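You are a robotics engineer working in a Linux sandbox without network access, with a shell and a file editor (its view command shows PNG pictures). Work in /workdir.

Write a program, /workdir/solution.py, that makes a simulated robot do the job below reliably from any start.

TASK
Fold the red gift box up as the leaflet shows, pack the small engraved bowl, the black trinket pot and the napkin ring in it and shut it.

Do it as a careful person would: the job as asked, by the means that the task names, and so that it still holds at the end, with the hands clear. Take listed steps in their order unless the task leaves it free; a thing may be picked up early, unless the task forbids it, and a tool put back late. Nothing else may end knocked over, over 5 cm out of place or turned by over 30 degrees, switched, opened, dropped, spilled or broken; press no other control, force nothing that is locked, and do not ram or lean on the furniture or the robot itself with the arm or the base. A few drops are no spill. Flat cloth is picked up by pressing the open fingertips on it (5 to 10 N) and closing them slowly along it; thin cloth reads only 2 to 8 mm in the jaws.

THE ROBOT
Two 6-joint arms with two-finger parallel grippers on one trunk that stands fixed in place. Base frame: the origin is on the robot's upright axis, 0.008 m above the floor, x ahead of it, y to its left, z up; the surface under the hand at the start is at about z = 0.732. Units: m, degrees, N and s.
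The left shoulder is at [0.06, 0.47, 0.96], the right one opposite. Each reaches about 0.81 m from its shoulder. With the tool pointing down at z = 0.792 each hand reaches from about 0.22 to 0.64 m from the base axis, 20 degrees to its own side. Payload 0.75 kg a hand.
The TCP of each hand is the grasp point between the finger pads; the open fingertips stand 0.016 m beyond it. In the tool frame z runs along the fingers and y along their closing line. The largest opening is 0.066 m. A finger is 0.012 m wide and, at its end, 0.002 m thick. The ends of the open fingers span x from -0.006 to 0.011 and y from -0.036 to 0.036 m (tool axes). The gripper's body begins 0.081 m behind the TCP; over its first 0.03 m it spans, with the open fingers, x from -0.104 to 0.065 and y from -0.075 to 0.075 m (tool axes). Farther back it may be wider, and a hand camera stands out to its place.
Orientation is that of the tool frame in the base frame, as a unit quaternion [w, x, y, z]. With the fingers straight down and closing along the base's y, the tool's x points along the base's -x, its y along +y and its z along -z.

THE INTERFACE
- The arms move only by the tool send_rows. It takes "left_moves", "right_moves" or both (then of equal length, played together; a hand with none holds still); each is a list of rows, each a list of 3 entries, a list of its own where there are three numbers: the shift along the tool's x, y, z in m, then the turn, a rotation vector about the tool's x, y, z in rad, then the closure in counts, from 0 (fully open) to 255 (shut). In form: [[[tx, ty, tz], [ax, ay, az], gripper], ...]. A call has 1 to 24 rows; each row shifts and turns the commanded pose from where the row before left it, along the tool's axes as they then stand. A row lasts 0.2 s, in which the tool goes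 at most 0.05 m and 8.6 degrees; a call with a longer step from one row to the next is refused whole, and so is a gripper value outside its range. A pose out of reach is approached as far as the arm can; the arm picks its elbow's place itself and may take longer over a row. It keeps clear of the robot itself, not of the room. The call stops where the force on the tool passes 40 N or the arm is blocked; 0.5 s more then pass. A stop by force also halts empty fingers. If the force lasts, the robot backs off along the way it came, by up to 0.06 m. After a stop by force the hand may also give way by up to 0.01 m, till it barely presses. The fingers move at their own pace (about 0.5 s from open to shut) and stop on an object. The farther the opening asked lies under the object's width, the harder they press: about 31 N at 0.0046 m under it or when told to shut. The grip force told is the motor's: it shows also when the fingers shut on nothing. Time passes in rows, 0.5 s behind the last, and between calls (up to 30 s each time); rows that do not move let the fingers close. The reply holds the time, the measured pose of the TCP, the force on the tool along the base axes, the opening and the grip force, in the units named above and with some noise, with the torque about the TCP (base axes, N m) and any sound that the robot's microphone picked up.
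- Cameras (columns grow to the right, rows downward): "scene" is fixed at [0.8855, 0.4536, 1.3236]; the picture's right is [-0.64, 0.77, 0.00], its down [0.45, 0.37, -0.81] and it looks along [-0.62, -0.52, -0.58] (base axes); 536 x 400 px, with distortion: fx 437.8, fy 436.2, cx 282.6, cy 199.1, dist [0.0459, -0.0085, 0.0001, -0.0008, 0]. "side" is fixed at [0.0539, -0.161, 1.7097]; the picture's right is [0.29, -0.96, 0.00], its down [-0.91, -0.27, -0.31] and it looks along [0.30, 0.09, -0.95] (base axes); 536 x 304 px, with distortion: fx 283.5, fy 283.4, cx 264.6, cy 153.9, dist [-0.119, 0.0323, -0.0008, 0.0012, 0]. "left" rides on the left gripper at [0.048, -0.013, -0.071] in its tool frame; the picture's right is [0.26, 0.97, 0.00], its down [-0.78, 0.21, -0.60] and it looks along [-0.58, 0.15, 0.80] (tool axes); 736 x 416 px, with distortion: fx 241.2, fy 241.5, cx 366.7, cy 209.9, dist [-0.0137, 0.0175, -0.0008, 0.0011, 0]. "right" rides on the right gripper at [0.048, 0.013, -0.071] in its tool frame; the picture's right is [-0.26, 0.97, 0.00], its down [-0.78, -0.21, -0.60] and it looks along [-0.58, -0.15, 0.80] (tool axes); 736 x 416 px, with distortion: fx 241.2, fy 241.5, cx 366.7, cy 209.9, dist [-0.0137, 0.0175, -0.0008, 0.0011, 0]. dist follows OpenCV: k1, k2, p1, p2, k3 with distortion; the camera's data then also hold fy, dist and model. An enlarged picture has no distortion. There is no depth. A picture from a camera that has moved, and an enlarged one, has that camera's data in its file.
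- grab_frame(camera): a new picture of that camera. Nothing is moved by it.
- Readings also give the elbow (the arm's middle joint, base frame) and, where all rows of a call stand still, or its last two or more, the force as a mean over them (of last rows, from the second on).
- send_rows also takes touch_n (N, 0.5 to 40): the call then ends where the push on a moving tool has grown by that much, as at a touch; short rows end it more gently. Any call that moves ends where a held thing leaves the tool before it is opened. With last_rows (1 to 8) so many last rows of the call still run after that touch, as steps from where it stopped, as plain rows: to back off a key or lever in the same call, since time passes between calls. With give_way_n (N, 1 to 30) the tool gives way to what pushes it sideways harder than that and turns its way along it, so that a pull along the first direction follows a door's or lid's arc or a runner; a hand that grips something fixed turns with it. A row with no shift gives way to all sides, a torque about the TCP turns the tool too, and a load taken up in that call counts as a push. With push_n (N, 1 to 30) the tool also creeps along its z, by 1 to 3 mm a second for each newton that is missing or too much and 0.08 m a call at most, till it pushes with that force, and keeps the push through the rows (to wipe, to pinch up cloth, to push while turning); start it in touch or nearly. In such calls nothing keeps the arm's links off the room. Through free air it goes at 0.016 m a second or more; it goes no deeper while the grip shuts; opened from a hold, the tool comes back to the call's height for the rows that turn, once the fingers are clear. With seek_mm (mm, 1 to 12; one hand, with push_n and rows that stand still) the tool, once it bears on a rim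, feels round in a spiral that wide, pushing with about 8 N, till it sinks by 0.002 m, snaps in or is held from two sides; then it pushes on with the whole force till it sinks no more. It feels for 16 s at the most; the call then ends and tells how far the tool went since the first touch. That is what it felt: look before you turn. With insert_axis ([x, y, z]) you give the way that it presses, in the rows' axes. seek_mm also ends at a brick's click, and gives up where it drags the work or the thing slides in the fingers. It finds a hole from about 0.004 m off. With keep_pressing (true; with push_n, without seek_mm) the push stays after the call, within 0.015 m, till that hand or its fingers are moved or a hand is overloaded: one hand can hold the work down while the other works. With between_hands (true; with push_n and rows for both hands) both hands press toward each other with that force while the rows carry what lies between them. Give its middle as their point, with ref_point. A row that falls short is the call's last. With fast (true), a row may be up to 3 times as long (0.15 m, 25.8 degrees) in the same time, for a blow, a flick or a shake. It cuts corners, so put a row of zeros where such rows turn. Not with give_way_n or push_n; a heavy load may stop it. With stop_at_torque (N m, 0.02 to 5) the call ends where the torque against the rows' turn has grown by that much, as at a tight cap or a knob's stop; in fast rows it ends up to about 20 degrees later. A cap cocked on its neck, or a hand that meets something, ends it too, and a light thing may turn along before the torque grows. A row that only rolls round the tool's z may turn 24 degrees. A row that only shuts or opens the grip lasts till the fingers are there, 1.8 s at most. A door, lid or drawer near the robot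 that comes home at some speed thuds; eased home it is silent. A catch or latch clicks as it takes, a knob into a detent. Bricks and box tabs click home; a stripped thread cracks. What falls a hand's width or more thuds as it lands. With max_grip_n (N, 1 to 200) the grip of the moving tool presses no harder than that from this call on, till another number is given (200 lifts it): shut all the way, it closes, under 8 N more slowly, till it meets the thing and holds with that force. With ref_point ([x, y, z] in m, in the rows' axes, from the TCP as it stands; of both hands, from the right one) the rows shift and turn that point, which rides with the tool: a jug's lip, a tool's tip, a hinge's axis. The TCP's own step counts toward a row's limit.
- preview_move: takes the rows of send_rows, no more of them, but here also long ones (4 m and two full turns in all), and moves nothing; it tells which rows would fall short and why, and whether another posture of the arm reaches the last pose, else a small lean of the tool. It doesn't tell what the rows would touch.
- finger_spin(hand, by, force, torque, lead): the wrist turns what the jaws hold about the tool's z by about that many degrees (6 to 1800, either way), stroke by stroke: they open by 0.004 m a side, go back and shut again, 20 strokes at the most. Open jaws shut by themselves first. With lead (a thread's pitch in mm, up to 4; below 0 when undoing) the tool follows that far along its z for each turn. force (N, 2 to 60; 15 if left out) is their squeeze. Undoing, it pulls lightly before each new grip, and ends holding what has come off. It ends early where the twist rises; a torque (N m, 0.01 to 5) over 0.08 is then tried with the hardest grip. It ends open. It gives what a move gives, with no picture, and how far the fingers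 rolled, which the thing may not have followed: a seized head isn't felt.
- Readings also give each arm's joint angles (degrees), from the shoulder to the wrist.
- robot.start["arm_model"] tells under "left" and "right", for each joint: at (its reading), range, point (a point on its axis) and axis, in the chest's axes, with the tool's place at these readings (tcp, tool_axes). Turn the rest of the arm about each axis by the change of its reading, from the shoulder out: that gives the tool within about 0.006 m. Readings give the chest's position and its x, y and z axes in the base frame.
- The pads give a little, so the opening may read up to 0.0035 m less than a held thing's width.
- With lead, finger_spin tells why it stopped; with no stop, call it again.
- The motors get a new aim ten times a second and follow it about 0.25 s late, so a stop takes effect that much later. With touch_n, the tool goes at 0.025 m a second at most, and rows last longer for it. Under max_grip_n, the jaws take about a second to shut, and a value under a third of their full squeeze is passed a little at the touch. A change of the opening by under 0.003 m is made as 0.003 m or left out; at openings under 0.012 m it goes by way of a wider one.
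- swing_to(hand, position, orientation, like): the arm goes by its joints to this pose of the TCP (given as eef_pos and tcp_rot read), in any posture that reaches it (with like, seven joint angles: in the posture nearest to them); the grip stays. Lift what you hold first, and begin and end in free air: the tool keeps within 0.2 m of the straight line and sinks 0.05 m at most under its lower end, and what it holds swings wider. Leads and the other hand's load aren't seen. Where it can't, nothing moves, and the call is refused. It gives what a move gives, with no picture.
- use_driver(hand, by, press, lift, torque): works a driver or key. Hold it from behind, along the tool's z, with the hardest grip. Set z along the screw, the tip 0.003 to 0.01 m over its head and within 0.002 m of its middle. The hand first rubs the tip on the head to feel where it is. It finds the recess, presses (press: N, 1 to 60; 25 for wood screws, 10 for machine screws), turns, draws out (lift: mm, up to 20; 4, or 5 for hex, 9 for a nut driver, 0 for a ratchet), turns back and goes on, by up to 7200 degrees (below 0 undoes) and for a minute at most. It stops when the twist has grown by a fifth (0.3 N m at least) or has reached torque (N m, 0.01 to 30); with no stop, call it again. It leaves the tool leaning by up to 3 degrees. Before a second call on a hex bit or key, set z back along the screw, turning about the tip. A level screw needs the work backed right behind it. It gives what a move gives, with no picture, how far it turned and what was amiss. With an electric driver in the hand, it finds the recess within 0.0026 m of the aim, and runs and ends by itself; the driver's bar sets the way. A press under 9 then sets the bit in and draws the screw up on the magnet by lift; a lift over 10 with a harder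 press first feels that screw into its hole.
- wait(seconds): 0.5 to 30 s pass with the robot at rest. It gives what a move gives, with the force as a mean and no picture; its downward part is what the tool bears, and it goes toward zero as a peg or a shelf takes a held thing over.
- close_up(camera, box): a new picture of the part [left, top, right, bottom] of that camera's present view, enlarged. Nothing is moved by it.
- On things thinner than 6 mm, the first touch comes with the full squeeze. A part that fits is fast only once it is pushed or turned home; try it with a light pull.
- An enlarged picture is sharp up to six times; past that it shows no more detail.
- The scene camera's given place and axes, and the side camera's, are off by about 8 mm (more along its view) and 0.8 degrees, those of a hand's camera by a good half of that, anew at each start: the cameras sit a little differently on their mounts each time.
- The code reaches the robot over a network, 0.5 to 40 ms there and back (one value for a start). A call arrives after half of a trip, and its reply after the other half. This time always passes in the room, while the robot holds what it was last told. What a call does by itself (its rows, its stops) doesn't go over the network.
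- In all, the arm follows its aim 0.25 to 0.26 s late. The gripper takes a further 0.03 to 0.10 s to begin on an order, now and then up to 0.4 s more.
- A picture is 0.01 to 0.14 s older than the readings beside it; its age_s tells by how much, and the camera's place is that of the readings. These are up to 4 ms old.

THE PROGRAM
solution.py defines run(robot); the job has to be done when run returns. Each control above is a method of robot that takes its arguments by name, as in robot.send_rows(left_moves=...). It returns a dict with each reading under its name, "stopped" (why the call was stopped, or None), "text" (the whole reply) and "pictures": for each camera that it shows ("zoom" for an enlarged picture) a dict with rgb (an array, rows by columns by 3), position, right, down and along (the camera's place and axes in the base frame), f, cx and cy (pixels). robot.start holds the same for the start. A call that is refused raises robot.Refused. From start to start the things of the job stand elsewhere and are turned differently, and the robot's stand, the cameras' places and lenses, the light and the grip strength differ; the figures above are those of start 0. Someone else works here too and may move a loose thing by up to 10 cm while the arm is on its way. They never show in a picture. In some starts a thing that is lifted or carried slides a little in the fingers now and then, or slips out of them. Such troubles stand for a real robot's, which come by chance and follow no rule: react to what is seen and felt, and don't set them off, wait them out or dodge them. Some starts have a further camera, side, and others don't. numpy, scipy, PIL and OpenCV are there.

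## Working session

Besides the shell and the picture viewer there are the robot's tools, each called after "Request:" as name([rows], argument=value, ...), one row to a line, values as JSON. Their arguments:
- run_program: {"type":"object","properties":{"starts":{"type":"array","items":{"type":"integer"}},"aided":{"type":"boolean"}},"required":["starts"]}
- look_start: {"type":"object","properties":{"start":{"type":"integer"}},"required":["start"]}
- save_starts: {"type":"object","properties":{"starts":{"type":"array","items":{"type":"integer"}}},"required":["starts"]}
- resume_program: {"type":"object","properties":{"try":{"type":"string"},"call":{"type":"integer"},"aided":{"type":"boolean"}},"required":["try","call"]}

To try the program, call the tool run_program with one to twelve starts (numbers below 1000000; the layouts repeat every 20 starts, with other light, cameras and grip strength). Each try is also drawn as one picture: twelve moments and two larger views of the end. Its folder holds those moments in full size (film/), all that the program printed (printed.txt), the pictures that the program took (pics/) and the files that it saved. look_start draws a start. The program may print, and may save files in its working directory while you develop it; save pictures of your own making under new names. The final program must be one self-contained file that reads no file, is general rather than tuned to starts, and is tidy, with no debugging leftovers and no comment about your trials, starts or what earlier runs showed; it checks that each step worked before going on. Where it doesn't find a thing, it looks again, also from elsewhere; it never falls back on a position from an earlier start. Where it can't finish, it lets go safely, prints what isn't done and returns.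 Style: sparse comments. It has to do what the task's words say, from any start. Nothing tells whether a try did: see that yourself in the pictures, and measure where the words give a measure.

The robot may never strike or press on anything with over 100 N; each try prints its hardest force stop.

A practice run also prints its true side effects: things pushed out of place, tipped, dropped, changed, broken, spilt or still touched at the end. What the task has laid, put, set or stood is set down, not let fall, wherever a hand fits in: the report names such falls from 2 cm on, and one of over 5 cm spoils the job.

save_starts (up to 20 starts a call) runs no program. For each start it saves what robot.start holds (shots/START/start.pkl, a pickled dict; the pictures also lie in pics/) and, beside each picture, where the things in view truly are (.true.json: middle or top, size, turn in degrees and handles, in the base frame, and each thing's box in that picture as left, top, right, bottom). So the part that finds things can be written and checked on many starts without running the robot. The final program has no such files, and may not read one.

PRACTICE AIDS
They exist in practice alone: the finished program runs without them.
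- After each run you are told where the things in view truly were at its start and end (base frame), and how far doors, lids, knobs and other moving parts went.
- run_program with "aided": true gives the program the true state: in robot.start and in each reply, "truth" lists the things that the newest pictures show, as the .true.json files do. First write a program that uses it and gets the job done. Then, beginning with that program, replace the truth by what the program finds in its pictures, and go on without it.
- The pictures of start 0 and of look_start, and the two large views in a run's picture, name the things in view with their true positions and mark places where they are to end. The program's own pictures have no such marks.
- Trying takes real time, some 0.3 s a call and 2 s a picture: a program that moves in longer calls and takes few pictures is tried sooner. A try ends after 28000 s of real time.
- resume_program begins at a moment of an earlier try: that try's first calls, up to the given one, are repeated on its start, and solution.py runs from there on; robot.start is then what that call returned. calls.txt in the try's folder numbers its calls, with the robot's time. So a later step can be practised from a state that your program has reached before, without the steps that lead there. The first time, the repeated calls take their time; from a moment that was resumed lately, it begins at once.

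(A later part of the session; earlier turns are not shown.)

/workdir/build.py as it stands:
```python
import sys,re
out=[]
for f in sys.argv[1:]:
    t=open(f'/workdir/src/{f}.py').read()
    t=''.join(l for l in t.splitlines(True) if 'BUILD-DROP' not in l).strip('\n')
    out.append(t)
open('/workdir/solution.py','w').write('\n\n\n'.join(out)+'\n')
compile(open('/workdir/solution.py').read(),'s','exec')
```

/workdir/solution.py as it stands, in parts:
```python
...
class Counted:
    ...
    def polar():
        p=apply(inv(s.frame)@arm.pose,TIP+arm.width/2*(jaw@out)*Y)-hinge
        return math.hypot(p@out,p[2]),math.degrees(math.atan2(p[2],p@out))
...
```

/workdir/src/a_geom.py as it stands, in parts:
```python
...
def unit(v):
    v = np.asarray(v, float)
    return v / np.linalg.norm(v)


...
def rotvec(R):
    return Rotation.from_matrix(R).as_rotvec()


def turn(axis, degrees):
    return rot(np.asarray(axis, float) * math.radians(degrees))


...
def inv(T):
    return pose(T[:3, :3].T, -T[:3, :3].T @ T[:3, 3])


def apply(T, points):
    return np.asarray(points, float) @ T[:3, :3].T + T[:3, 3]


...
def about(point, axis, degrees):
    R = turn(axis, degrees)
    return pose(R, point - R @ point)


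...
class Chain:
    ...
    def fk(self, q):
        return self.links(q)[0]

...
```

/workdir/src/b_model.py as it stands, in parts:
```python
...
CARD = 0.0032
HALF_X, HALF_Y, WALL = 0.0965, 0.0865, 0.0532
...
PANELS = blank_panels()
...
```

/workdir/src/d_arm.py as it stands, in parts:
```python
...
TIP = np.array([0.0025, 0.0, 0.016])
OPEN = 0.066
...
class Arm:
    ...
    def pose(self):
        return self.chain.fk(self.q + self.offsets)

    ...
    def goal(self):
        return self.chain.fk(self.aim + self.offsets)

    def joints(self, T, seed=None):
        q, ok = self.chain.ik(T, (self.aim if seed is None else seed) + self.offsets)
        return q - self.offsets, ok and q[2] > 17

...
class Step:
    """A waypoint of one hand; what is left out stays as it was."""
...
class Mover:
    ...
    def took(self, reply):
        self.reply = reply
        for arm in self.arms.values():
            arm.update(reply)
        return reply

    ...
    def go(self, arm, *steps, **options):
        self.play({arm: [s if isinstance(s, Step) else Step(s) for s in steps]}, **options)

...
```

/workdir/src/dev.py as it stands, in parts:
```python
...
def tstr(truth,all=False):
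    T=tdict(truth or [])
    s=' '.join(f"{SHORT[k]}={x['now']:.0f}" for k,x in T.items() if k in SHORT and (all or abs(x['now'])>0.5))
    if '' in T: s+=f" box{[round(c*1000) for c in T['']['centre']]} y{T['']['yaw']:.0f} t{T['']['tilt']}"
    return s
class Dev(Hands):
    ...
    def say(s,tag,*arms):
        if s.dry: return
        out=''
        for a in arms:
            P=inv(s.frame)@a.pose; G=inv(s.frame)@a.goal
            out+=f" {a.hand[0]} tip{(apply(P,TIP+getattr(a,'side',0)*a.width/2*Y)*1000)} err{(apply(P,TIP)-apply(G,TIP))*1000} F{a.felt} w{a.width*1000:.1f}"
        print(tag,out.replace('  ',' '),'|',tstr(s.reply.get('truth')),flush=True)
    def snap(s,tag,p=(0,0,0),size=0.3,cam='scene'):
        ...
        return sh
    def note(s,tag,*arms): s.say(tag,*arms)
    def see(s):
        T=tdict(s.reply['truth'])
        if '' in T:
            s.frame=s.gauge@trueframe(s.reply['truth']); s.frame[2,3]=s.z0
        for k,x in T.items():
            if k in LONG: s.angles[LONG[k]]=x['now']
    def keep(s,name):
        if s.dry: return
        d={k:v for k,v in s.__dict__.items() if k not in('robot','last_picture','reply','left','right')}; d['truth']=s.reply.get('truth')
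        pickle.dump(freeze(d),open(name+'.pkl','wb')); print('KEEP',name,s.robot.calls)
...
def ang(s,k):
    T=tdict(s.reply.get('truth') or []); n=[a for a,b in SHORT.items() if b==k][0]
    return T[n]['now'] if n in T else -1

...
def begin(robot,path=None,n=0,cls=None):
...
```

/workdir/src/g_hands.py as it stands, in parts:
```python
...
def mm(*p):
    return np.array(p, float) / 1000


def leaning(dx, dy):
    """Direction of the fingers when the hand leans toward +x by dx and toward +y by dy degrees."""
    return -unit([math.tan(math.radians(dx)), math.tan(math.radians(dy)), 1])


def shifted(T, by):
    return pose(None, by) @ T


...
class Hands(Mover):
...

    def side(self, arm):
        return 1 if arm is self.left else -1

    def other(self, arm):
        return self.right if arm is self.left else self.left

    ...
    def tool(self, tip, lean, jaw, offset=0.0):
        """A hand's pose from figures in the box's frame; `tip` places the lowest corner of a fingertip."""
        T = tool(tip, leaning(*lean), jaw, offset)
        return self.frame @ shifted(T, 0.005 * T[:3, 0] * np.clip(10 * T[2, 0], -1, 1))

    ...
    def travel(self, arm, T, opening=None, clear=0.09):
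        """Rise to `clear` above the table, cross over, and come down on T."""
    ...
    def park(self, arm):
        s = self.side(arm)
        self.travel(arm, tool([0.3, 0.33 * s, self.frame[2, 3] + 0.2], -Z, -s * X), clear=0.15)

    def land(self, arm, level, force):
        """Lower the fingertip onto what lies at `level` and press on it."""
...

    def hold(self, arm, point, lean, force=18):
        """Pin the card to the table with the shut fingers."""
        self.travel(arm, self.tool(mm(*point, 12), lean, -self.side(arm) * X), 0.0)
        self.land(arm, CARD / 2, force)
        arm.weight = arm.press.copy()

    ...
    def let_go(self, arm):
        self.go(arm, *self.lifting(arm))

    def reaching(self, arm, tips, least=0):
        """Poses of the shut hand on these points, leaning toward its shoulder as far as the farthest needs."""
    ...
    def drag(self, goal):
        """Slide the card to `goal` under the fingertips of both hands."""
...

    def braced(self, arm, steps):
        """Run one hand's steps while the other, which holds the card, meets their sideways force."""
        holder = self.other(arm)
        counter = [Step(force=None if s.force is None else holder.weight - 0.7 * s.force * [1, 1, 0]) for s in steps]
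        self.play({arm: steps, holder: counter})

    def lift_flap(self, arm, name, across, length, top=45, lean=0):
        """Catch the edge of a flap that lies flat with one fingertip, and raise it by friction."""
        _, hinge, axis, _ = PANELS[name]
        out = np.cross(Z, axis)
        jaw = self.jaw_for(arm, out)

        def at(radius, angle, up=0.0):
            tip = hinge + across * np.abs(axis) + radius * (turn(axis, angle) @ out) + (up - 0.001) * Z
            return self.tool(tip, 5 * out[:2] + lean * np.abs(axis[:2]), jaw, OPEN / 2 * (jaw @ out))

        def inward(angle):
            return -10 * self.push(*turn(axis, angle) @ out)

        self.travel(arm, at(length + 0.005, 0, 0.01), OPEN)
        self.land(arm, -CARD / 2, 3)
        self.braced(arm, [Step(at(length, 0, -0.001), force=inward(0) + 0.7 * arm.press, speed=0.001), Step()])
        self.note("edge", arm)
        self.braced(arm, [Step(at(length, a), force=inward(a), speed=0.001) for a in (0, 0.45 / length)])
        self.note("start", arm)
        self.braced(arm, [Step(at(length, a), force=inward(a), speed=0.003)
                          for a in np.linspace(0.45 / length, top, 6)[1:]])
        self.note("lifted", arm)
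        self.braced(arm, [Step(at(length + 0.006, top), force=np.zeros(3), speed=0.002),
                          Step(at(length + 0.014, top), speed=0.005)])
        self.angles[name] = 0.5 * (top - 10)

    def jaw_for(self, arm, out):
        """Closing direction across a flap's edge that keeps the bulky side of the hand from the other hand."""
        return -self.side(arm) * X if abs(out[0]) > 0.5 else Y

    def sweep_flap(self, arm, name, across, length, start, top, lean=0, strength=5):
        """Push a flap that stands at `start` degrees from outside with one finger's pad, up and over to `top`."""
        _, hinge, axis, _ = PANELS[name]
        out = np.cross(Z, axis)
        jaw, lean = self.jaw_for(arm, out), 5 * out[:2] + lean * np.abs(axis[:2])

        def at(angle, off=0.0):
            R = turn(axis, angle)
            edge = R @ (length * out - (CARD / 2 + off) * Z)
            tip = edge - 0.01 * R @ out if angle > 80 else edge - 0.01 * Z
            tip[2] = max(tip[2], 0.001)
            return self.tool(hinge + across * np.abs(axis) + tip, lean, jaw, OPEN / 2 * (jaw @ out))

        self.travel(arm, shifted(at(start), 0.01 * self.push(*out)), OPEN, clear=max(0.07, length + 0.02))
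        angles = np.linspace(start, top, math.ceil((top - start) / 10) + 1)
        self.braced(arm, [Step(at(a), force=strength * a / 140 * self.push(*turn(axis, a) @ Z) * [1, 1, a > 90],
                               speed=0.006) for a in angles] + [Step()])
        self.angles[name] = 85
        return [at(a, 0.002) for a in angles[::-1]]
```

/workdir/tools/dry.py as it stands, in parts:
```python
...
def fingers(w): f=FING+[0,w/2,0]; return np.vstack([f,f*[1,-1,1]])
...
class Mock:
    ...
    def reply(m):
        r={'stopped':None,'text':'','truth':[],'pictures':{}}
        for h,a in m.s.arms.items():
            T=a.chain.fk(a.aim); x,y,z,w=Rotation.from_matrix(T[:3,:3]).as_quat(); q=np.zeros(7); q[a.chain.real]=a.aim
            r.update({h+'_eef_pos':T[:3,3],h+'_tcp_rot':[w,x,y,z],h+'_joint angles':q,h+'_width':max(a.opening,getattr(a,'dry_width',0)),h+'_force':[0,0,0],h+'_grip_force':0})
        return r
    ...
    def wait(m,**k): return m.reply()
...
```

```bash
cd /workdir && python3 - <<'E'
p='src/g_hands.py'; t=open(p).read()
i=t.index("    def lift_flap"); j=t.index("    def jaw_for")
t=t[:i]+'''    def polar(self, arm, name, finger):
        """Radius and angle of one fingertip about a hinge of the lying card."""
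        _, hinge, axis, _ = PANELS[name]
        p = apply(inv(self.frame) @ arm.pose, TIP + finger * arm.width / 2 * Y) - hinge
        out = p @ np.cross(Z, axis)
        return math.hypot(out, p[2]), math.degrees(math.atan2(p[2], out))

    def lift_flap(self, arm, name, across, length, top=45, lean=0):
        """Catch the edge of a flap that lies flat with one fingertip, and raise it by friction."""
        _, hinge, axis, _ = PANELS[name]
        out = np.cross(Z, axis)
        jaw = self.jaw_for(arm, out)

        def at(radius, angle, up=0.0):
            tip = hinge + across * np.abs(axis) + radius * (turn(axis, angle) @ out) + (up - 0.001) * Z
            return self.tool(tip, 5 * out[:2] + lean * np.abs(axis[:2]), jaw, OPEN / 2 * (jaw @ out))

        def inward(angle):
            return -self.push(*turn(axis, angle) @ out)

        self.travel(arm, at(length + 0.005, 0, 0.01), OPEN)
        self.land(arm, -CARD / 2, 3)
        push, angle, reached = 11.0, 0.0, 0.0
        self.braced(arm, [Step(at(length, 0, -0.001), force=push * inward(0) + 0.7 * arm.press, speed=0.001), Step()])
        while reached < top and angle < top + 25:
            angle += math.degrees((0.005 if angle == 0 else 0.008) / length)
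            self.braced(arm, [Step(at(length, angle), force=push * inward(angle), speed=0.001 if reached < 2 else 0.003)])
            radius, there = self.polar(arm, name, jaw @ out)
            felt = arm.felt[:2] @ inward(0)[:2] / max(0.5, math.cos(math.radians(there)))
            self.trace(f"{radius * 1000:.0f}/{there:.0f}/{felt:.0f}/{push:.0f}")
            if radius < length - 0.0065:
                break
            reached = there
            push = np.clip(push + 0.7 * (7 - felt), 8, 18)
        self.note("lifted", arm)
        self.braced(arm, [Step(at(length + 0.005, reached + 4), force=np.zeros(3), speed=0.002),
                          Step(at(length + 0.014, reached), speed=0.005)])
        self.angles[name] = 0.5 * (reached - 10)
        return reached

'''+t[j:]
i=t.index("        self.braced(arm, [Step(at(a), force=strength"); j=t.index("        self.angles[name] = 85")
t=t[:i]+'''        def force(a):
            R = turn(axis, a)
            return self.push(*strength * a / 140 * R[:, 2] * [1, 1, a > 90] - np.interp(a, [40, 70], [5, 0]) * R @ out)

        self.braced(arm, [Step(at(a), force=force(a), speed=0.004 if a < 60 else 0.006) for a in angles] + [Step()])
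'''+t[j:]
t=t.replace("        angles = np.linspace(start, top, math.ceil((top - start) / 10) + 1)\n","        angles = np.linspace(start, top, math.ceil((top - start) / 10) + 1)\n\n")
open(p,'w').write(t)
p='src/dev.py'; t=open(p).read()
t=t.replace("    def note(s,tag,*arms)","    def trace(s,t):\n        if not s.dry: print(t,end=' ')\n    def note(s,tag,*arms)")
t+='''def drag(s,x,y,yaw):
    s.drag(s.gauge@pose(turn(Z,yaw),[x,y,0])@pose(None,Z*(inv(s.gauge)@s.frame)[2,3])); s.see(); s.say('moved')
def dwell(s,t,k):
    s.took(s.robot.wait(seconds=t)); print('dwell',t,ang(s,k))
'''
open(p,'w').write(t)
E
cat > src/x.py <<'E'
from dev import *  # BUILD-DROP
def run(robot):
    s=begin(robot,'032*/a',41); L,R=s.left,s.right; 
    s.hold(R,(40,-55),(0,-28)); s.see(); L.side=1
    s.lift_flap(L,'near_side',.03,WALL); s.see(); s.say('set')
    back=s.sweep_flap(L,'near_side',.03,WALL,max(8,s.angles['near_side']-3),150); s.say('top',L,R); s.snap('top',size=.5)
    for t in (0,5,10,30,30):
        if t: dwell(s,t,'nS')
        s.braced(L,[Step(T,force=np.zeros(3),speed=.01) for T in back[:-4]]); s.say(f'back{t}')
        s.braced(L,[Step(T,speed=.01) for T in back[-5::-1]]+[Step(force=np.array([2,0,-4.]))])
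    s.braced(L,[Step(T,force=np.zeros(3),speed=.01) for T in back[:-4]]); s.snap('end',size=.5)
    s.park(L); s.let_go(R); s.park(R); s.see(); s.say('end'); s.keep('b')
E
sed -i 's/def side(self, arm)/def sign(self, arm)/; s/self\.side(arm)/self.sign(arm)/g' src/g_hands.py
python3 build.py a_geom b_model c_vision d_arm e_track g_hands dev x
```

```text
(no output)
```

Request:
resume_program(try="032_start11", call=41, aided=true)

```text
start 11: the program ran to its end; ended at 226 s after 37 calls; force stops 0; side effects: none; picture: runs/037_start11/film.png
truly, at the start (base frame, m): red gift box middle [0.422, 0.003, 0.742], turned -14.0 degrees; small engraved bowl middle [0.322, -0.313, 0.752], turned -149.0 degrees; red gift box inside top [0.422, 0.005, 0.744], turned -14.0 degrees; black trinket pot middle [0.232, -0.185, 0.752], turned -84.0 degrees; napkin ring middle [0.5, -0.292, 0.753], turned -84.0 degrees; red gift box left side middle [0.303, 0.034, 0.742], turned to 0.0 degrees (shut 90.0, open 0.0); red gift box left front ear middle [0.275, -0.075, 0.742], turned to -0.0 degrees (shut 90.0, open 0.0); red gift box inner wall middle [0.379, -0.164, 0.742], turned to -0.0 degrees (shut 90.0, open 0.0); red gift box left back ear middle [0.331, 0.143, 0.742], turned to 0.0 degrees (shut 90.0, open 0.0); red gift box front wall middle [0.394, -0.106, 0.742], turned to -0.0 degrees (shut 90.0, open 0.0); red gift box wall top middle [0.387, -0.135, 0.742], turned to -0.0 degrees (shut 90.0, open 0.0); red gift box back wall middle [0.45, 0.113, 0.742], turned to -0.0 degrees (shut 90.0, open 0.0); red gift box left lid wing middle [0.368, 0.249, 0.742], turned to 0.0 degrees (shut 90.0, open 0.0); red gift box right front ear middle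 [0.513, -0.136, 0.742], turned to -0.0 degrees (shut 90.0, open 0.0); red gift box right side middle [0.541, -0.027, 0.742], turned to 0.0 degrees (shut 90.0, open 0.0); red gift box lid middle [0.477, 0.218, 0.742], turned to 0.0 degrees (shut 90.0, open 0.0)
truly, at the end (base frame, m): red gift box middle [0.413, 0.061, 0.742], turned -7.0 degrees; small engraved bowl middle [0.322, -0.313, 0.752], turned -149.0 degrees; red gift box inside top [0.413, 0.063, 0.744], turned -7.0 degrees; black trinket pot middle [0.232, -0.185, 0.752], turned -84.0 degrees; napkin ring middle [0.5, -0.292, 0.753], turned -84.0 degrees; red gift box left lid wing middle [0.328, 0.298, 0.742], turned to 0.0 degrees (shut 90.0, open 0.0); red gift box left back ear middle [0.323, 0.185, 0.768], turned to -11.6 degrees (shut 90.0, open 0.0); red gift box lid middle [0.439, 0.28, 0.742], turned to 0.0 degrees (shut 90.0, open 0.0); red gift box lid flap middle [0.452, 0.383, 0.742], turned to 0.0 degrees (shut 90.0, open 0.0); red gift box back wall middle [0.426, 0.173, 0.742], turned to -0.0 degrees (shut 90.0, open 0.0); red gift box left side middle [0.315, 0.073, 0.769], turned to 86.5 degrees (shut 90.0, open 0.0); red gift box inner wall middle [0.392, -0.11, 0.742], turned to -0.0 degrees (shut 90.0, open 0.0); red gift box right lid wing middle [0.552, 0.27, 0.742], turned to 0.0 degrees (shut 90.0, open 0.0); red gift box wall top middle [0.395, -0.081, 0.742], turned to 0.1 degrees (shut 90.0, open 0.0); red gift box left front ear middle [0.296, -0.038, 0.768], turned to -11.7 degrees (shut 90.0, open 0.0); red gift box front wall middle [0.399, -0.052, 0.742], turned to 0.0 degrees (shut 90.0, open 0.0)
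truly, parts that move: red gift box left side turns from 90 (shut) to 0 (open) degrees: 0 at the start, 0 to 145.5 on the way, 86.5 at the end; red gift box left front ear turns from 90 (shut) to 0 (open) degrees: -0 at the start, -25.8 to -0 on the way, -11.7 at the end; red gift box inner wall turns from 90 (shut) to 0 (open) degrees: -0 at the start, -0 to -0 on the way, -0 at the end; red gift box left back ear turns from 90 (shut) to 0 (open) degrees: 0 at the start, -25.8 to 0 on the way, -11.6 at the end; red gift box front wall turns from 90 (shut) to 0 (open) degrees: -0 at the start, -0 to -0 on the way, 0 at the end; red gift box wall top turns from 90 (shut) to 0 (open) degrees: -0 at the start, -0 to 0.1 on the way, 0.1 at the end; red gift box back wall turns from 90 (shut) to 0 (open) degrees: -0 at the start, -0 to -0 on the way, -0 at the end; red gift box left lid wing turns from 90 (shut) to 0 (open) degrees: 0 at the start, 0 to 0 on the way, 0 at the end
53/-1/8/11 52/5/6/11 51/13/6/12 50/20/6/12 50/29/6/13 50/37/6/13 51/44/7/14 51/49/9/14 lifted  l tip[-129.6  35.4  38.4] err[-11.2  4.6 -9.9] F[ 6.2 0. -6.9] w65.9 | nS=48 box[412, 61, 742] y-7 t0
set  | nS=21 box[412, 61, 742] y-7 t0
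top  l tip[-63.3 32.3 25.1] err[-3.5 1.8 2. ] F[ 3.2 -1.7 -2.2] w65.9 r tip[ 40.4 -51.1  4.5] err[ 1.9 -3.6 0.6] F[ 1.3  6.5 -21. ] w0.0 | nS=145 nBE=-22 nFE=-22 box[412, 61, 742] y-7 t0
back0  | nS=75 nBE=-9 nFE=-9 box[412, 61, 742] y-7 t0
dwell 5 144.8
back5  | nS=85 nBE=-10 nFE=-10 box[412, 61, 742] y-7 t0
dwell 10 145.5
back10  | nS=86 nBE=-12 nFE=-12 box[412, 61, 742] y-7 t0
dwell 30 144.7
back30  | nS=86 nBE=-12 nFE=-12 box[412, 61, 742] y-7 t0
dwell 30 144.8
back30  | nS=86 nBE=-12 nFE=-12 box[413, 61, 742] y-7 t0
end  | nBE=-12 nS=86 nFE=-12 box[413, 61, 742] y-7 t0
KEEP b 78
```

```bash
cd /workdir && python3 - <<'E'
p='src/g_hands.py'; t=open(p).read()
t=t.replace('''        """Pin the card to the table with the shut fingers."""
        self.travel(arm, self.tool(mm(*point, 12), lean, -self.sign(arm) * X), 0.0)''','''        """Pin the card to the table with both fingertips."""
        self.travel(arm, self.tool(mm(*point, 12), (0, self.sign(arm) * lean), -self.sign(arm) * X), 0.05)''')
t+='''
    def fold_ear(self, arm, sx, sy, top=140, lean=10):
        """Swing an ear of a standing side round with one finger, while the other finger backs the side."""
        jaw = -self.sign(arm) * X

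        def at(angle, off=0.008, backing=0.122):
            c, s = math.cos(math.radians(angle)), math.sin(math.radians(angle))
            x, y = HALF_X - 0.042 * s + off * c, 0.0832 + 0.042 * c + off * s
            opening = np.clip(backing - x, 0.004, OPEN)
            return Step(self.tool(np.array([sx * (x + opening / 2), sy * y, 0.03]), (0, sy * lean), jaw), opening,
                        speed=0.008)

        first = at(-15, 0.022)
        self.travel(arm, first.T, first.opening)
        self.go(arm, *[at(a) for a in range(0, 111, 22)], at(125, backing=0.105), at(top, 0.007, 0.0985), Step())
        self.note("ear", arm)
        self.rest(6)
        self.note("ear", arm)
        self.go(arm, at(125, backing=0.11), at(105, 0.01), at(85, 0.014), at(70, 0.018))
        self.angles[("far" if sx > 0 else "near") + ("_back_ear" if sy > 0 else "_front_ear")] = 85

    def rest(self, seconds):
        self.took(self.robot.wait(seconds=seconds))

    def fold_side(self, name):
        s = 1 if name == "far_side" else -1
        lean = 12 * (s > 0)
        self.hold(self.right, (-25 * s, -55), 28)
        self.see()
        self.lift_flap(self.left, name, 0.045, WALL, lean=lean)
        self.see()
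        back = self.sweep_flap(self.left, name, 0.045, WALL, max(8, self.angles[name] - 3), 150, lean=lean)
        self.note("top", self.left)
        self.rest(7)
        self.braced(self.left, [Step(T, force=np.zeros(3), speed=0.01) for T in back[:-4]])
'''
open(p,'w').write(t)
E
cat > src/x.py <<'E'
from dev import *  # BUILD-DROP
def run(robot):
    s=begin(robot,'037*/b',78); L,R=s.left,s.right; L.side=0
    if s.dry: s.frame=pose(turn(Z,-7),[.413,.061,s.z0]); s.angles['near_side']=86
    drag(s,.345,.045,0); s.park(L)
    s.fold_side('far_side'); s.see(); s.say('far'); s.keep('c')
    for sx in (1,-1):
        s.phase=f'b{sx}'; s.fold_ear(L,sx,1); s.see(); s.say('ear'); s.snap('ear',size=.45)
    s.park(L); s.let_go(R); s.park(R); s.see(); s.hold(L,(0,60),28)
    for sx in (1,-1):
        s.phase=f'f{sx}'; s.fold_ear(R,sx,-1); s.see(); s.say('ear'); s.snap('ear',size=.45)
    s.park(R); s.keep('d'); s.snap('end',size=.45,cam='side')
E
./b [11]
```

```text
11  lift_flap travel : rfing=2
11  sweep_flap travel : rfing=2
11 b1 fold_ear travel : rfing=2
11 b-1 fold_ear travel : lplate=26 rfing=2
11 b-1 fold_ear  : lplate=29
11 b-1 run park : rfing=2
11 b-1 hold travel : lfing=2
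11 f1 fold_ear travel : lfing=1
11 f-1 fold_ear travel : lfing=1 rplate=26
11 f-1 fold_ear  : rplate=29
11 f-1 run park : lfing=1
11 rows 465
```

Request:
resume_program(try="037_start11", call=78, aided=true)

```text
start 11: the program crashed; ended at 301 s after 25 calls; force stops 0; side effects: bx box is still touched; picture: runs/038_start11/film.png
truly, at the start (base frame, m): red gift box middle [0.422, 0.003, 0.742], turned -14.0 degrees; small engraved bowl middle [0.322, -0.313, 0.752], turned -149.0 degrees; red gift box inside top [0.422, 0.005, 0.744], turned -14.0 degrees; black trinket pot middle [0.232, -0.185, 0.752], turned -84.0 degrees; napkin ring middle [0.5, -0.292, 0.753], turned -84.0 degrees; red gift box left side middle [0.303, 0.034, 0.742], turned to 0.0 degrees (shut 90.0, open 0.0); red gift box left front ear middle [0.275, -0.075, 0.742], turned to -0.0 degrees (shut 90.0, open 0.0); red gift box inner wall middle [0.379, -0.164, 0.742], turned to -0.0 degrees (shut 90.0, open 0.0); red gift box left back ear middle [0.331, 0.143, 0.742], turned to 0.0 degrees (shut 90.0, open 0.0); red gift box front wall middle [0.394, -0.106, 0.742], turned to -0.0 degrees (shut 90.0, open 0.0); red gift box wall top middle [0.387, -0.135, 0.742], turned to -0.0 degrees (shut 90.0, open 0.0); red gift box back wall middle [0.45, 0.113, 0.742], turned to -0.0 degrees (shut 90.0, open 0.0); red gift box left lid wing middle [0.368, 0.249, 0.742], turned to 0.0 degrees (shut 90.0, open 0.0); red gift box right front ear middle [0.513, -0.136, 0.742], turned to -0.0 degrees (shut 90.0, open 0.0); red gift box right side middle [0.541, -0.027, 0.742], turned to 0.0 degrees (shut 90.0, open 0.0); red gift box lid middle [0.477, 0.218,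 0.742], turned to 0.0 degrees (shut 90.0, open 0.0)
truly, at the end (base frame, m): red gift box middle [0.349, 0.05, 0.742], turned 2.0 degrees; small engraved bowl middle [0.322, -0.313, 0.752], turned -149.0 degrees; red gift box inside top [0.348, 0.052, 0.744], turned 2.0 degrees; black trinket pot middle [0.232, -0.185, 0.752], turned -84.0 degrees; napkin ring middle [0.5, -0.292, 0.753], turned -84.0 degrees; red gift box front wall middle [0.353, -0.063, 0.742], turned to 0.0 degrees (shut 90.0, open 0.0); red gift box left back ear middle [0.24, 0.158, 0.768], turned to -11.6 degrees (shut 90.0, open 0.0); red gift box wall top middle [0.354, -0.093, 0.742], turned to 0.1 degrees (shut 90.0, open 0.0); red gift box left front ear middle [0.249, -0.066, 0.768], turned to -11.7 degrees (shut 90.0, open 0.0); red gift box left side middle [0.25, 0.046, 0.769], turned to 86.1 degrees (shut 90.0, open 0.0); red gift box inner wall middle [0.356, -0.122, 0.742], turned to -0.0 degrees (shut 90.0, open 0.0); red gift box left lid wing middle [0.227, 0.27, 0.742], turned to 0.0 degrees (shut 90.0, open 0.0); red gift box right front ear middle [0.476, -0.057, 0.742], turned to 0.0 degrees (shut 90.0, open 0.0); red gift box right side middle [0.472, 0.055, 0.742], turned to 0.0 degrees (shut 90.0, open 0.0); red gift box back wall middle [0.344, 0.163, 0.742], turned to 0.0 degrees (shut 90.0, open 0.0); red gift box lid middle [0.339, 0.271, 0.742], turned to -0.0 degrees (shut 90.0, open 0.0)
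truly, parts that move: red gift box left side turns from 90 (shut) to 0 (open) degrees: 0 at the start, 0 to 145.5 on the way, 86.1 at the end; red gift box left front ear turns from 90 (shut) to 0 (open) degrees: -0 at the start, -25.8 to -0 on the way, -11.7 at the end; red gift box inner wall turns from 90 (shut) to 0 (open) degrees: -0 at the start, -0 to -0 on the way, -0 at the end; red gift box left back ear turns from 90 (shut) to 0 (open) degrees: 0 at the start, -25.8 to 0 on the way, -11.6 at the end; red gift box front wall turns from 90 (shut) to 0 (open) degrees: -0 at the start, -0 to -0 on the way, 0 at the end; red gift box wall top turns from 90 (shut) to 0 (open) degrees: -0 at the start, -0 to 0.1 on the way, 0.1 at the end; red gift box back wall turns from 90 (shut) to 0 (open) degrees: -0 at the start, -0 to -0 on the way, 0 at the end; red gift box left lid wing turns from 90 (shut) to 0 (open) degrees: 0 at the start, 0 to 0 on the way, 0 at the end
3.  8. ] err[-23.8 -7.7  0.3] F[ 0.1 -1.8 -3.8] w65.9 | nFE=-12 nS=86 nBE=-12 box[349, 51, 742] y2 t0
top  l tip[17.1 44.4 20.6] err[-9.9 3.7 -6.1] F[ 0.9 -3.2 -8.7] w65.9 | nFE=-12 nS=86 nBE=-12 box[349, 50, 742] y2 t0
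far  | nFE=-12 nS=86 nBE=-12 box[349, 50, 742] y2 t0
KEEP c 97
ear  l tip[80.6 51.1 33.1] err[-0.8 0.5 2.2] F[ 1.1 -1.4 -2.8] w34.8 | nFE=-12 nS=86 box[349, 50, 742] y2 t0
ear  l tip[80.6 51. 33.1] err[-0.8 0.4 2.2] F[ 1.2 -1.5 -3. ] w34.8 | nFE=-12 nS=86 box[349, 50, 742] y2 t0
ear  | nFE=-12 nS=86 box[349, 50, 742] y2 t0
Traceback (most recent call last):
  File "solution.py", line 927, in run
    s.phase=f'b{sx}'; s.fold_ear(L,sx,1); s.see(); s.say('ear'); s.snap('ear',size=.45)
                      ~~~~~~~~~~^^^^^^^^
  File "solution.py", line 781, in fold_ear
    self.travel(arm, first.T, first.opening)
    ~~~~~~~~~~~^^^^^^^^^^^^^^^^^^^^^^^^^^^^^
  File "solution.py", line 634, in travel
    self.go(arm, *steps, Step(T, speed=0.02), Step())
    ~~~~~~~^^^^^^^^^^^^^^^^^^^^^^^^^^^^^^^^^^^^^^^^^^
  File "solution.py", line 387, in go
    self.play({arm: [s if isinstance(s, Step) else Step(s) for s in steps]}, **options)
    ~~~~~~~~~^^^^^^^^^^^^^^^^^^^^^^^^^^^^^^^^^^^^^^^^^^^^^^^^^^^^^^^^^^^^^^^^^^^^^^^^^^
  File "solution.py", line 384, in play
    raise Failed(reply["stopped"] or reply["text"])
<run_path>.Failed: clock: 301.4
left_eef_pos: [0.216, 0.1658, 0.8385]
left_tcp_rot: [0.05, 0.713, -0.697, 0.066]
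left_force: [0.9, -0.7, 2.5]
left_wrist_torque: [0.13, 0.02, -0.05]
left_width: 0.0048
left_grip_force: 0.1
left_joint angles: [60.9, 7.9, 0.0, 127.5, 5.7, 35.8, 147.8]
left_elbow: [0.1091, 0.3829, 1.2488]
left hand out of reach, approached as far as the arm can: row 11 (row 11: the arm would meet the robot's body; short by 0.004 m and 0.0 degrees)
right_eef_pos: [0.3334, -0.0164, 0.757]
right_tcp_rot: [-0.173, 0.709, 0.665, 0.159]
right_force: [2.0, 3.9, 21.2]
right_wrist_torque: [0.29, -0.01, -0.11]
right_width: 0.0503
right_grip_force: 0.9
right_joint angles: [52.8, 41.1, 0.0, 93.9, 37.0, 27.8, 115.9]
right_elbow: [0.2059, -0.277, 1.147]
left joints allow a turn about the tool's z of: [320.0, -20.0]
chest position: [-0.0003, 0.0001, 0.9598]
chest axes: [[1.0, 0.0, 0.0002], [0.0, 1.0, -0.0001], [-0.0002, 0.0001, 1.0]]
```

```bash
cd /workdir && head -12 runs/038*/printed.txt | cut -c1-250
```

```text
drag  l tip[-95.6 198.  2.2] err[-3.3 3.8 0.6] F[ 0.  -3.1 -17.7] w0.0 r tip[ -49.1 -139.8  2.4] err[ 2.8 -4.5 0.8] F[ -1.7  0.9 -14.2] w0.0 | nFE=-12 nBE=-12 box[357, 45, 742] y-3 t0
moved  | nFE=-12 nBE=-12 box[357, 45, 742] y-3 t0
29/6/-0/11 lifted  l tip[92.8 33.  8. ] err[-23.8 -7.7  0.3] F[ 0.1 -1.8 -3.8] w65.9 | nFE=-12 nS=86 nBE=-12 box[349, 51, 742] y2 t0
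top  l tip[17.1 44.4 20.6] err[-9.9 3.7 -6.1] F[ 0.9 -3.2 -8.7] w65.9 | nFE=-12 nS=86 nBE=-12 box[349, 50, 742] y2 t0
far  | nFE=-12 nS=86 nBE=-12 box[349, 50, 742] y2 t0
KEEP c 97
ear  l tip[80.6 51.1 33.1] err[-0.8 0.5 2.2] F[ 1.1 -1.4 -2.8] w34.8 | nFE=-12 nS=86 box[349, 50, 742] y2 t0
ear  l tip[80.6 51. 33.1] err[-0.8 0.4 2.2] F[ 1.2 -1.5 -3. ] w34.8 | nFE=-12 nS=86 box[349, 50, 742] y2 t0
ear  | nFE=-12 nS=86 box[349, 50, 742] y2 t0
Traceback (most recent call last):
```

```bash
cd /workdir && cat > src/x.py <<'E'
from dev import *  # BUILD-DROP
import re
def run(robot):
    s=begin(robot,'037*/b',78); L,R=s.left,s.right; L.side=0
    for a,ys in((L,(0.0,.12,.25)),(R,(-.12,))):
      for y in ys:
        o=[]
        for z,tilt in((0,5),(.03,0),(.06,0),(.09,0)):
            T=tool([.36,y,s.z0+z],leaning(-tilt,0),-s.sign(a)*X); c=a.chain.fk(a.joints(T)[0]); r=inv(a.command)@c
            rows=[[r[:3,3].tolist(),rotvec(r[:3,:3]).tolist(),0],[(c[:3,:3].T@(-.2*X)).tolist(),[0,0,0],0]]
            t=robot.preview_move(**{a.hand+'_moves':rows})['text']; m=re.findall(r'short by ([\d.]+)',t); o.append(round(.16+float(m[-1]),3) if m else t[:200])
        print(a.hand,y,o)
    def slide(a,d,tag):
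        b=s.frame[:3,3].copy(); p=a.pose[:3,3]; out=[]
        for i in range(3):
            s.go(a,Step(shifted(a.goal,d),speed=.005)); out.append(np.round(a.felt,1).tolist())
        s.see(); print(tag,out,a.force,'tip',(a.pose[:3,3]-p)*1000,'box',(s.frame[:3,3]-b)*1000,tstr(s.reply['truth'])[-22:])
    for op in(0.,.05):
        s.travel(L,s.tool(mm(0,40,12),(0,10),-X),op); s.land(L,CARD/2,15); slide(L,-.012*X,f'x{op}'); slide(L,.012*X,'x'); slide(L,.012*Y,'y'); slide(L,-.012*Y,'y'); s.let_go(L)
    s.travel(L,s.tool(mm(0,75,12),(0,15),-X),0.); s.hold(R,(0,-60),28,25); s.land(L,CARD/2,10); slide(L,-.012*X,'held x');slide(L,.012*X,'held x'); slide(L,.012*Y,'held y')
E
python3 build.py a_geom b_model c_vision d_arm e_track g_hands dev x
```

```text
(no output)
```

Request:
resume_program(try="037_start11", call=78, aided=true)

```text
start 11: the program ran to its end; ended at 287 s after 59 calls; force stops 0; side effects: bx box is still touched; bx box back is still touched; picture: runs/039_start11/film.png
truly, at the start (base frame, m): red gift box middle [0.422, 0.003, 0.742], turned -14.0 degrees; small engraved bowl middle [0.322, -0.313, 0.752], turned -149.0 degrees; red gift box inside top [0.422, 0.005, 0.744], turned -14.0 degrees; black trinket pot middle [0.232, -0.185, 0.752], turned -84.0 degrees; napkin ring middle [0.5, -0.292, 0.753], turned -84.0 degrees; red gift box left side middle [0.303, 0.034, 0.742], turned to 0.0 degrees (shut 90.0, open 0.0); red gift box left front ear middle [0.275, -0.075, 0.742], turned to -0.0 degrees (shut 90.0, open 0.0); red gift box inner wall middle [0.379, -0.164, 0.742], turned to -0.0 degrees (shut 90.0, open 0.0); red gift box left back ear middle [0.331, 0.143, 0.742], turned to 0.0 degrees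 (shut 90.0, open 0.0); red gift box front wall middle [0.394, -0.106, 0.742], turned to -0.0 degrees (shut 90.0, open 0.0); red gift box wall top middle [0.387, -0.135, 0.742], turned to -0.0 degrees (shut 90.0, open 0.0); red gift box back wall middle [0.45, 0.113, 0.742], turned to -0.0 degrees (shut 90.0, open 0.0); red gift box left lid wing middle [0.368, 0.249, 0.742], turned to 0.0 degrees (shut 90.0, open 0.0); red gift box right front ear middle [0.513, -0.136, 0.742], turned to -0.0 degrees (shut 90.0, open 0.0); red gift box right side middle [0.541, -0.027, 0.742], turned to 0.0 degrees (shut 90.0, open 0.0); red gift box lid middle [0.477, 0.218, 0.742], turned to 0.0 degrees (shut 90.0, open 0.0)
truly, at the end (base frame, m): red gift box middle [0.426, 0.079, 0.742], turned -7.0 degrees; small engraved bowl middle [0.322, -0.313, 0.752], turned -149.0 degrees; red gift box inside top [0.426, 0.08, 0.744], turned -7.0 degrees; black trinket pot middle [0.232, -0.185, 0.752], turned -84.0 degrees; napkin ring middle [0.5, -0.292, 0.753], turned -84.0 degrees; red gift box back wall middle [0.439, 0.191, 0.742], turned to -0.0 degrees (shut 90.0, open 0.0); red gift box front wall middle [0.412, -0.034, 0.742], turned to 0.1 degrees (shut 90.0, open 0.0); red gift box wall top middle [0.409, -0.064, 0.742], turned to 0.1 degrees (shut 90.0, open 0.0); red gift box left back ear middle [0.336, 0.202, 0.768], turned to -11.6 degrees (shut 90.0, open 0.0); red gift box inner wall middle [0.405, -0.093, 0.742], turned to -0.0 degrees (shut 90.0, open 0.0); red gift box lid middle [0.452, 0.298, 0.742], turned to 0.0 degrees (shut 90.0, open 0.0); red gift box left front ear middle [0.309, -0.02, 0.768], turned to -11.7 degrees (shut 90.0, open 0.0); red gift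 box left side middle [0.328, 0.09, 0.769], turned to 86.0 degrees (shut 90.0, open 0.0); red gift box right back ear middle [0.561, 0.175, 0.742], turned to 0.0 degrees (shut 90.0, open 0.0); red gift box right front ear middle [0.534, -0.048, 0.742], turned to 0.0 degrees (shut 90.0, open 0.0); red gift box right side middle [0.548, 0.064, 0.742], turned to 0.1 degrees (shut 90.0, open 0.0)
truly, parts that move: red gift box left side turns from 90 (shut) to 0 (open) degrees: 0 at the start, 0 to 86.5 on the way, 86 at the end; red gift box left front ear turns from 90 (shut) to 0 (open) degrees: -0 at the start, -11.7 to -0 on the way, -11.7 at the end; red gift box inner wall turns from 90 (shut) to 0 (open) degrees: -0 at the start, -0 to -0 on the way, -0 at the end; red gift box left back ear turns from 90 (shut) to 0 (open) degrees: 0 at the start, -11.6 to 0 on the way, -11.6 at the end; red gift box front wall turns from 90 (shut) to 0 (open) degrees: -0 at the start, -0 to 0.1 on the way, 0.1 at the end; red gift box wall top turns from 90 (shut) to 0 (open) degrees: -0 at the start, -0 to 0.1 on the way, 0.1 at the end; red gift box back wall turns from 90 (shut) to 0 (open) degrees: -0 at the start, -0 to -0 on the way, -0 at the end; red gift box left lid wing turns from 90 (shut) to 0 (open) degrees: 0 at the start, 0 to 0 on the way, 0 at the end
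left 0.0 [0.268, 0.242, 0.231, 0.216]
left 0.12 [0.266, 0.241, 0.23, 0.216]
left 0.25 [0.265, 0.239, 0.229, 0.214]
right -0.12 [0.26, 0.202, 0.193, 0.182]
x0.0 [[-0.2, -4.3, -16.3], [-0.7, -4.2, -17.4], [-1.0, -4.3, -19.5]] [ 9.7 -4.2  7.7] tip [-31.8   7.    0.2] box [-30.    6.1   0. ] x[383, 67, 742] y-8 t0
x [[2.4, -0.8, -0.7], [3.7, 1.1, 2.1], [4.0, 2.8, 6.3]] [-14.6   7.9  22.3] tip [18.9 -8.7 -0.1] box [19.  -8.1  0. ] x[402, 59, 742] y-8 t0
y [[2.5, 2.9, -0.7], [1.8, 2.8, -0.2], [1.6, 2.8, 0.0]] [ 3.5 -7.9  7.5] tip [ 6.7 34.4  0.4] box [ 7.1 29.   0. ] x[409, 88, 742] y-8 t0
y [[1.7, -3.2, -8.6], [0.3, -4.4, -13.4], [-0.3, -5.5, -17.1]] [-7.2 15.6 23.8] tip [  9.6 -18.9  -0.5] box [  8.9 -19.    0. ] x[418, 69, 742] y-7 t0
x0.05 [[-0.4, -4.2, -15.5], [-1.0, -3.8, -15.1], [-1.4, -3.7, -17.9]] [ 9.  -3.7  6.7] tip [-31.7   5.2   0.1] box [-26.    6.1   0. ] x[392, 75, 742] y-8 t0
x [[0.7, 0.7, 3.0], [1.9, 2.5, 2.4], [2.4, 2.6, 5.0]] [-14.3   8.2  23.6] tip [22.4 -7.7 -0.2] box [19.  -9.1  0. ] x[411, 66, 742] y-8 t0
y [[1.7, 3.1, 2.0], [1.4, 3.1, 1.1], [0.8, 3.1, 3.3]] [ 2.8 -8.5  8.2] tip [ 3.8 32.8  0.4] box [ 5.1 29.   0. ] x[416, 95, 742] y-7 t0
y [[1.5, -3.3, -14.1], [-0.7, -4.3, -14.3], [-2.4, -4.1, -11.6]] [-6.3 13.9 21.7] tip [ 10.7 -17.9  -0.1] box [ 10.9 -17.    0. ] x[427, 78, 742] y-7 t0
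held x [[-0.4, -4.1, -14.5], [-0.9, -5.2, -16.2], [-1.0, -5.0, -13.9]] [ 9.1 -2.2  2.8] tip [-32.1   2.9   0.4] box [-1.  1.  0.] x[426, 79, 742] y-7 t0
held x [[4.1, -2.1, -6.8], [4.7, 1.8, 0.1], [4.4, 4.1, 5.1]] [-16.6   6.6  20.3] tip [20.4 -8.3 -0.2] box [0. 0. 0.] x[426, 79, 742] y-7 t0
held y [[1.6, 4.0, 1.7], [1.1, 3.4, 1.5], [1.0, 3.2, 1.2]] [ 4.7 -6.2  3. ] tip [ 8.1 36.5  0.2] box [0. 0. 0.] x[426, 79, 742] y-7 t0
```

```bash
cd /workdir && python3 - <<'E'
p='src/g_hands.py'; t=open(p).read()
t=t.replace('''        """Pin the card to the table with both fingertips."""
        self.travel(arm, self.tool(mm(*point, 12), (0, self.sign(arm) * lean), -self.sign(arm) * X), 0.05)''','''        """Pin the card to the table with the shut fingers."""
        self.travel(arm, self.tool(mm(*point, 12), (0, self.sign(arm) * lean), -self.sign(arm) * X), 0.0)''')
t=t.replace("def hold(self, arm, point, lean, force=18)","def hold(self, arm, point, lean, force=22)")
i=t.index("    def drag"); j=t.index("    def braced")
t=t[:i]+'''    def rub(self, arm, tips, force=15):
        """Press on the card at the first of these points and take it along through the others."""
        poses = self.reaching(arm, [tip + 0.01 * Z for tip in tips])
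        self.travel(arm, poses[0], 0.0)
        self.land(arm, CARD / 2, force)
        down = arm.goal[:3, 3] - poses[0][:3, 3]
        steps = [Step(shifted(T, down), force=arm.press + 0.6 * force * unit(b - a), speed=0.008)
                 for T, a, b in zip(poses[1:], tips, tips[1:])]
        self.go(arm, Step(force=steps[0].force), *steps, Step())
        self.note("rub", arm)
        self.let_go(arm)

    def slide(self, way):
        """Shift the card without turning it."""
        arm = self.left if self.frame[1, 3] + way[1] / 2 > 0 else self.right
        spots = [apply(self.frame, mm(x, 45 * self.sign(arm), 2)) for x in (0, 30, 60, 120)]
        spot = next((p for p in spots if min(p[0], p[0] + way[0]) > 0.29), spots[-1])
        self.rub(arm, [spot, spot + way])
        self.frame = shifted(self.frame, way)
        return arm

    def swivel(self, mover, degrees):
        """Turn the card: one hand pins one end lightly, the other takes the other end round."""
        def spot(arm):
            y = 200 if arm is self.left else -112
            spots = [apply(self.frame, mm(x, y, 2)) for x in (0, 40, 80)]
            return next((p for p in spots if p[0] > 0.29), spots[-1])
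        pivot = self.other(mover)
        centre = spot(pivot)
        self.travel(pivot, self.reaching(pivot, [centre + 0.01 * Z])[0], 0.0)
        self.land(pivot, CARD / 2, 5)
        self.rub(mover, [apply(about(centre, Z, a), spot(mover)) for a in np.linspace(0, degrees, 4)], 18)
        self.let_go(pivot)
        self.frame = about(centre, Z, degrees) @ self.frame

'''+t[j:]
t=t.replace("push, angle, reached = 11.0, 0.0, 0.0","push, angle, reached = 9.0, 0.0, 0.0")
t=t.replace("push = np.clip(push + 0.7 * (7 - felt), 8, 18)","push = np.clip(push + 0.8 * (5 + there / 15 - felt), 6, 18)")
t=t.replace("def lift_flap(self, arm, name, across, length, top=45","def lift_flap(self, arm, name, across, length, top=38")
t=t.replace("self.hold(self.right, (-25 * s, -55), 28)","self.hold(self.right, (-55 * s, 5), 28)")
t=t.replace("self.lift_flap(self.left, name, 0.045, WALL, lean=lean)","self.lift_flap(self.left, name, 0.025, WALL, lean=lean)")
t=t.replace("self.sweep_flap(self.left, name, 0.045,","self.sweep_flap(self.left, name, 0.06,")
open(p,'w').write(t)
p='src/dev.py'; t=open(p).read()
i=t.index("def drag(s"); j=t.index("def dwell")
t=t[:i]+'''def drag(s,x,y,yaw=None):
    s.see(); F=inv(s.gauge)@s.frame; a=math.degrees(math.atan2(F[1,0],F[0,0]))
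    if yaw is not None and abs(yaw-a)>2:
        s.swivel(s.left if (a-yaw)*(F[0,3]-x)<0 else s.right,yaw-a); s.see(); s.say('turned'); s.park(s.left); s.park(s.right); F=inv(s.gauge)@s.frame
    arm=s.slide(np.array([x-F[0,3],y-F[1,3],0])); s.see(); s.say('moved'); return arm
'''+t[j:]
open(p,'w').write(t)
E
cat > src/x.py <<'E'
from dev import *  # BUILD-DROP
def run(robot):
    s=begin(robot,'037*/b',78); L,R=s.left,s.right; L.side=0
    if s.dry: s.frame=pose(turn(Z,-7),[.413,.061,s.z0]); s.angles['near_side']=86
    s.park(drag(s,.35,.045,0))
    s.fold_side('far_side'); s.see(); s.say('far'); s.keep('c')
    s.park(L); s.let_go(R); s.hold(R,(0,-55),25,15)
    s.phase='fb'; s.fold_ear(L,1,1); s.see(); s.say('ear'); s.snap('ear',size=.45)
    s.park(L); s.let_go(R); s.park(R); s.see(); s.hold(L,(0,60),25,15)
    s.phase='ff'; s.fold_ear(R,1,-1); s.see(); s.say('ear'); s.snap('ear',size=.45)
    s.park(R); s.let_go(L); drag(s,.385,.045);  s.hold(L,(0,60),25,15)
    s.phase='nf'; s.fold_ear(R,-1,-1); s.see(); s.say('ear'); s.snap('ear',size=.45)
    s.park(R); s.let_go(L); s.park(L); s.see(); s.hold(R,(0,-55),25,15)
    s.phase='nb'; s.fold_ear(L,-1,1); s.see(); s.say('ear'); s.snap('ear',size=.45)
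    s.park(L); s.let_go(R); s.park(R); s.keep('d'); s.snap('end',size=.45,cam='side')
E
./b [11]
```

```text
11  rub travel : rfing=2
11  run park : rbody=23 rfing=2
11  hold  : rbody=23
11  lift_flap travel : rbody=23 rfing=2
11  lift_flap  : rbody=23
11  sweep_flap travel : rbody=23 rfing=2
11  sweep_flap  : rbody=23
11  fold_side  : rbody=23
11  run  : rbody=23
11 fb fold_ear travel : rfing=2
11 fb run park : rfing=2
11 ff fold_ear travel : lfing=2
11 ff run park : lfing=2
11 nf fold_ear travel : lfing=2
11 nf run park : lfing=2
11 nb fold_ear travel : rfing=2
11 nb run park : rfing=2
11 rows 726
```

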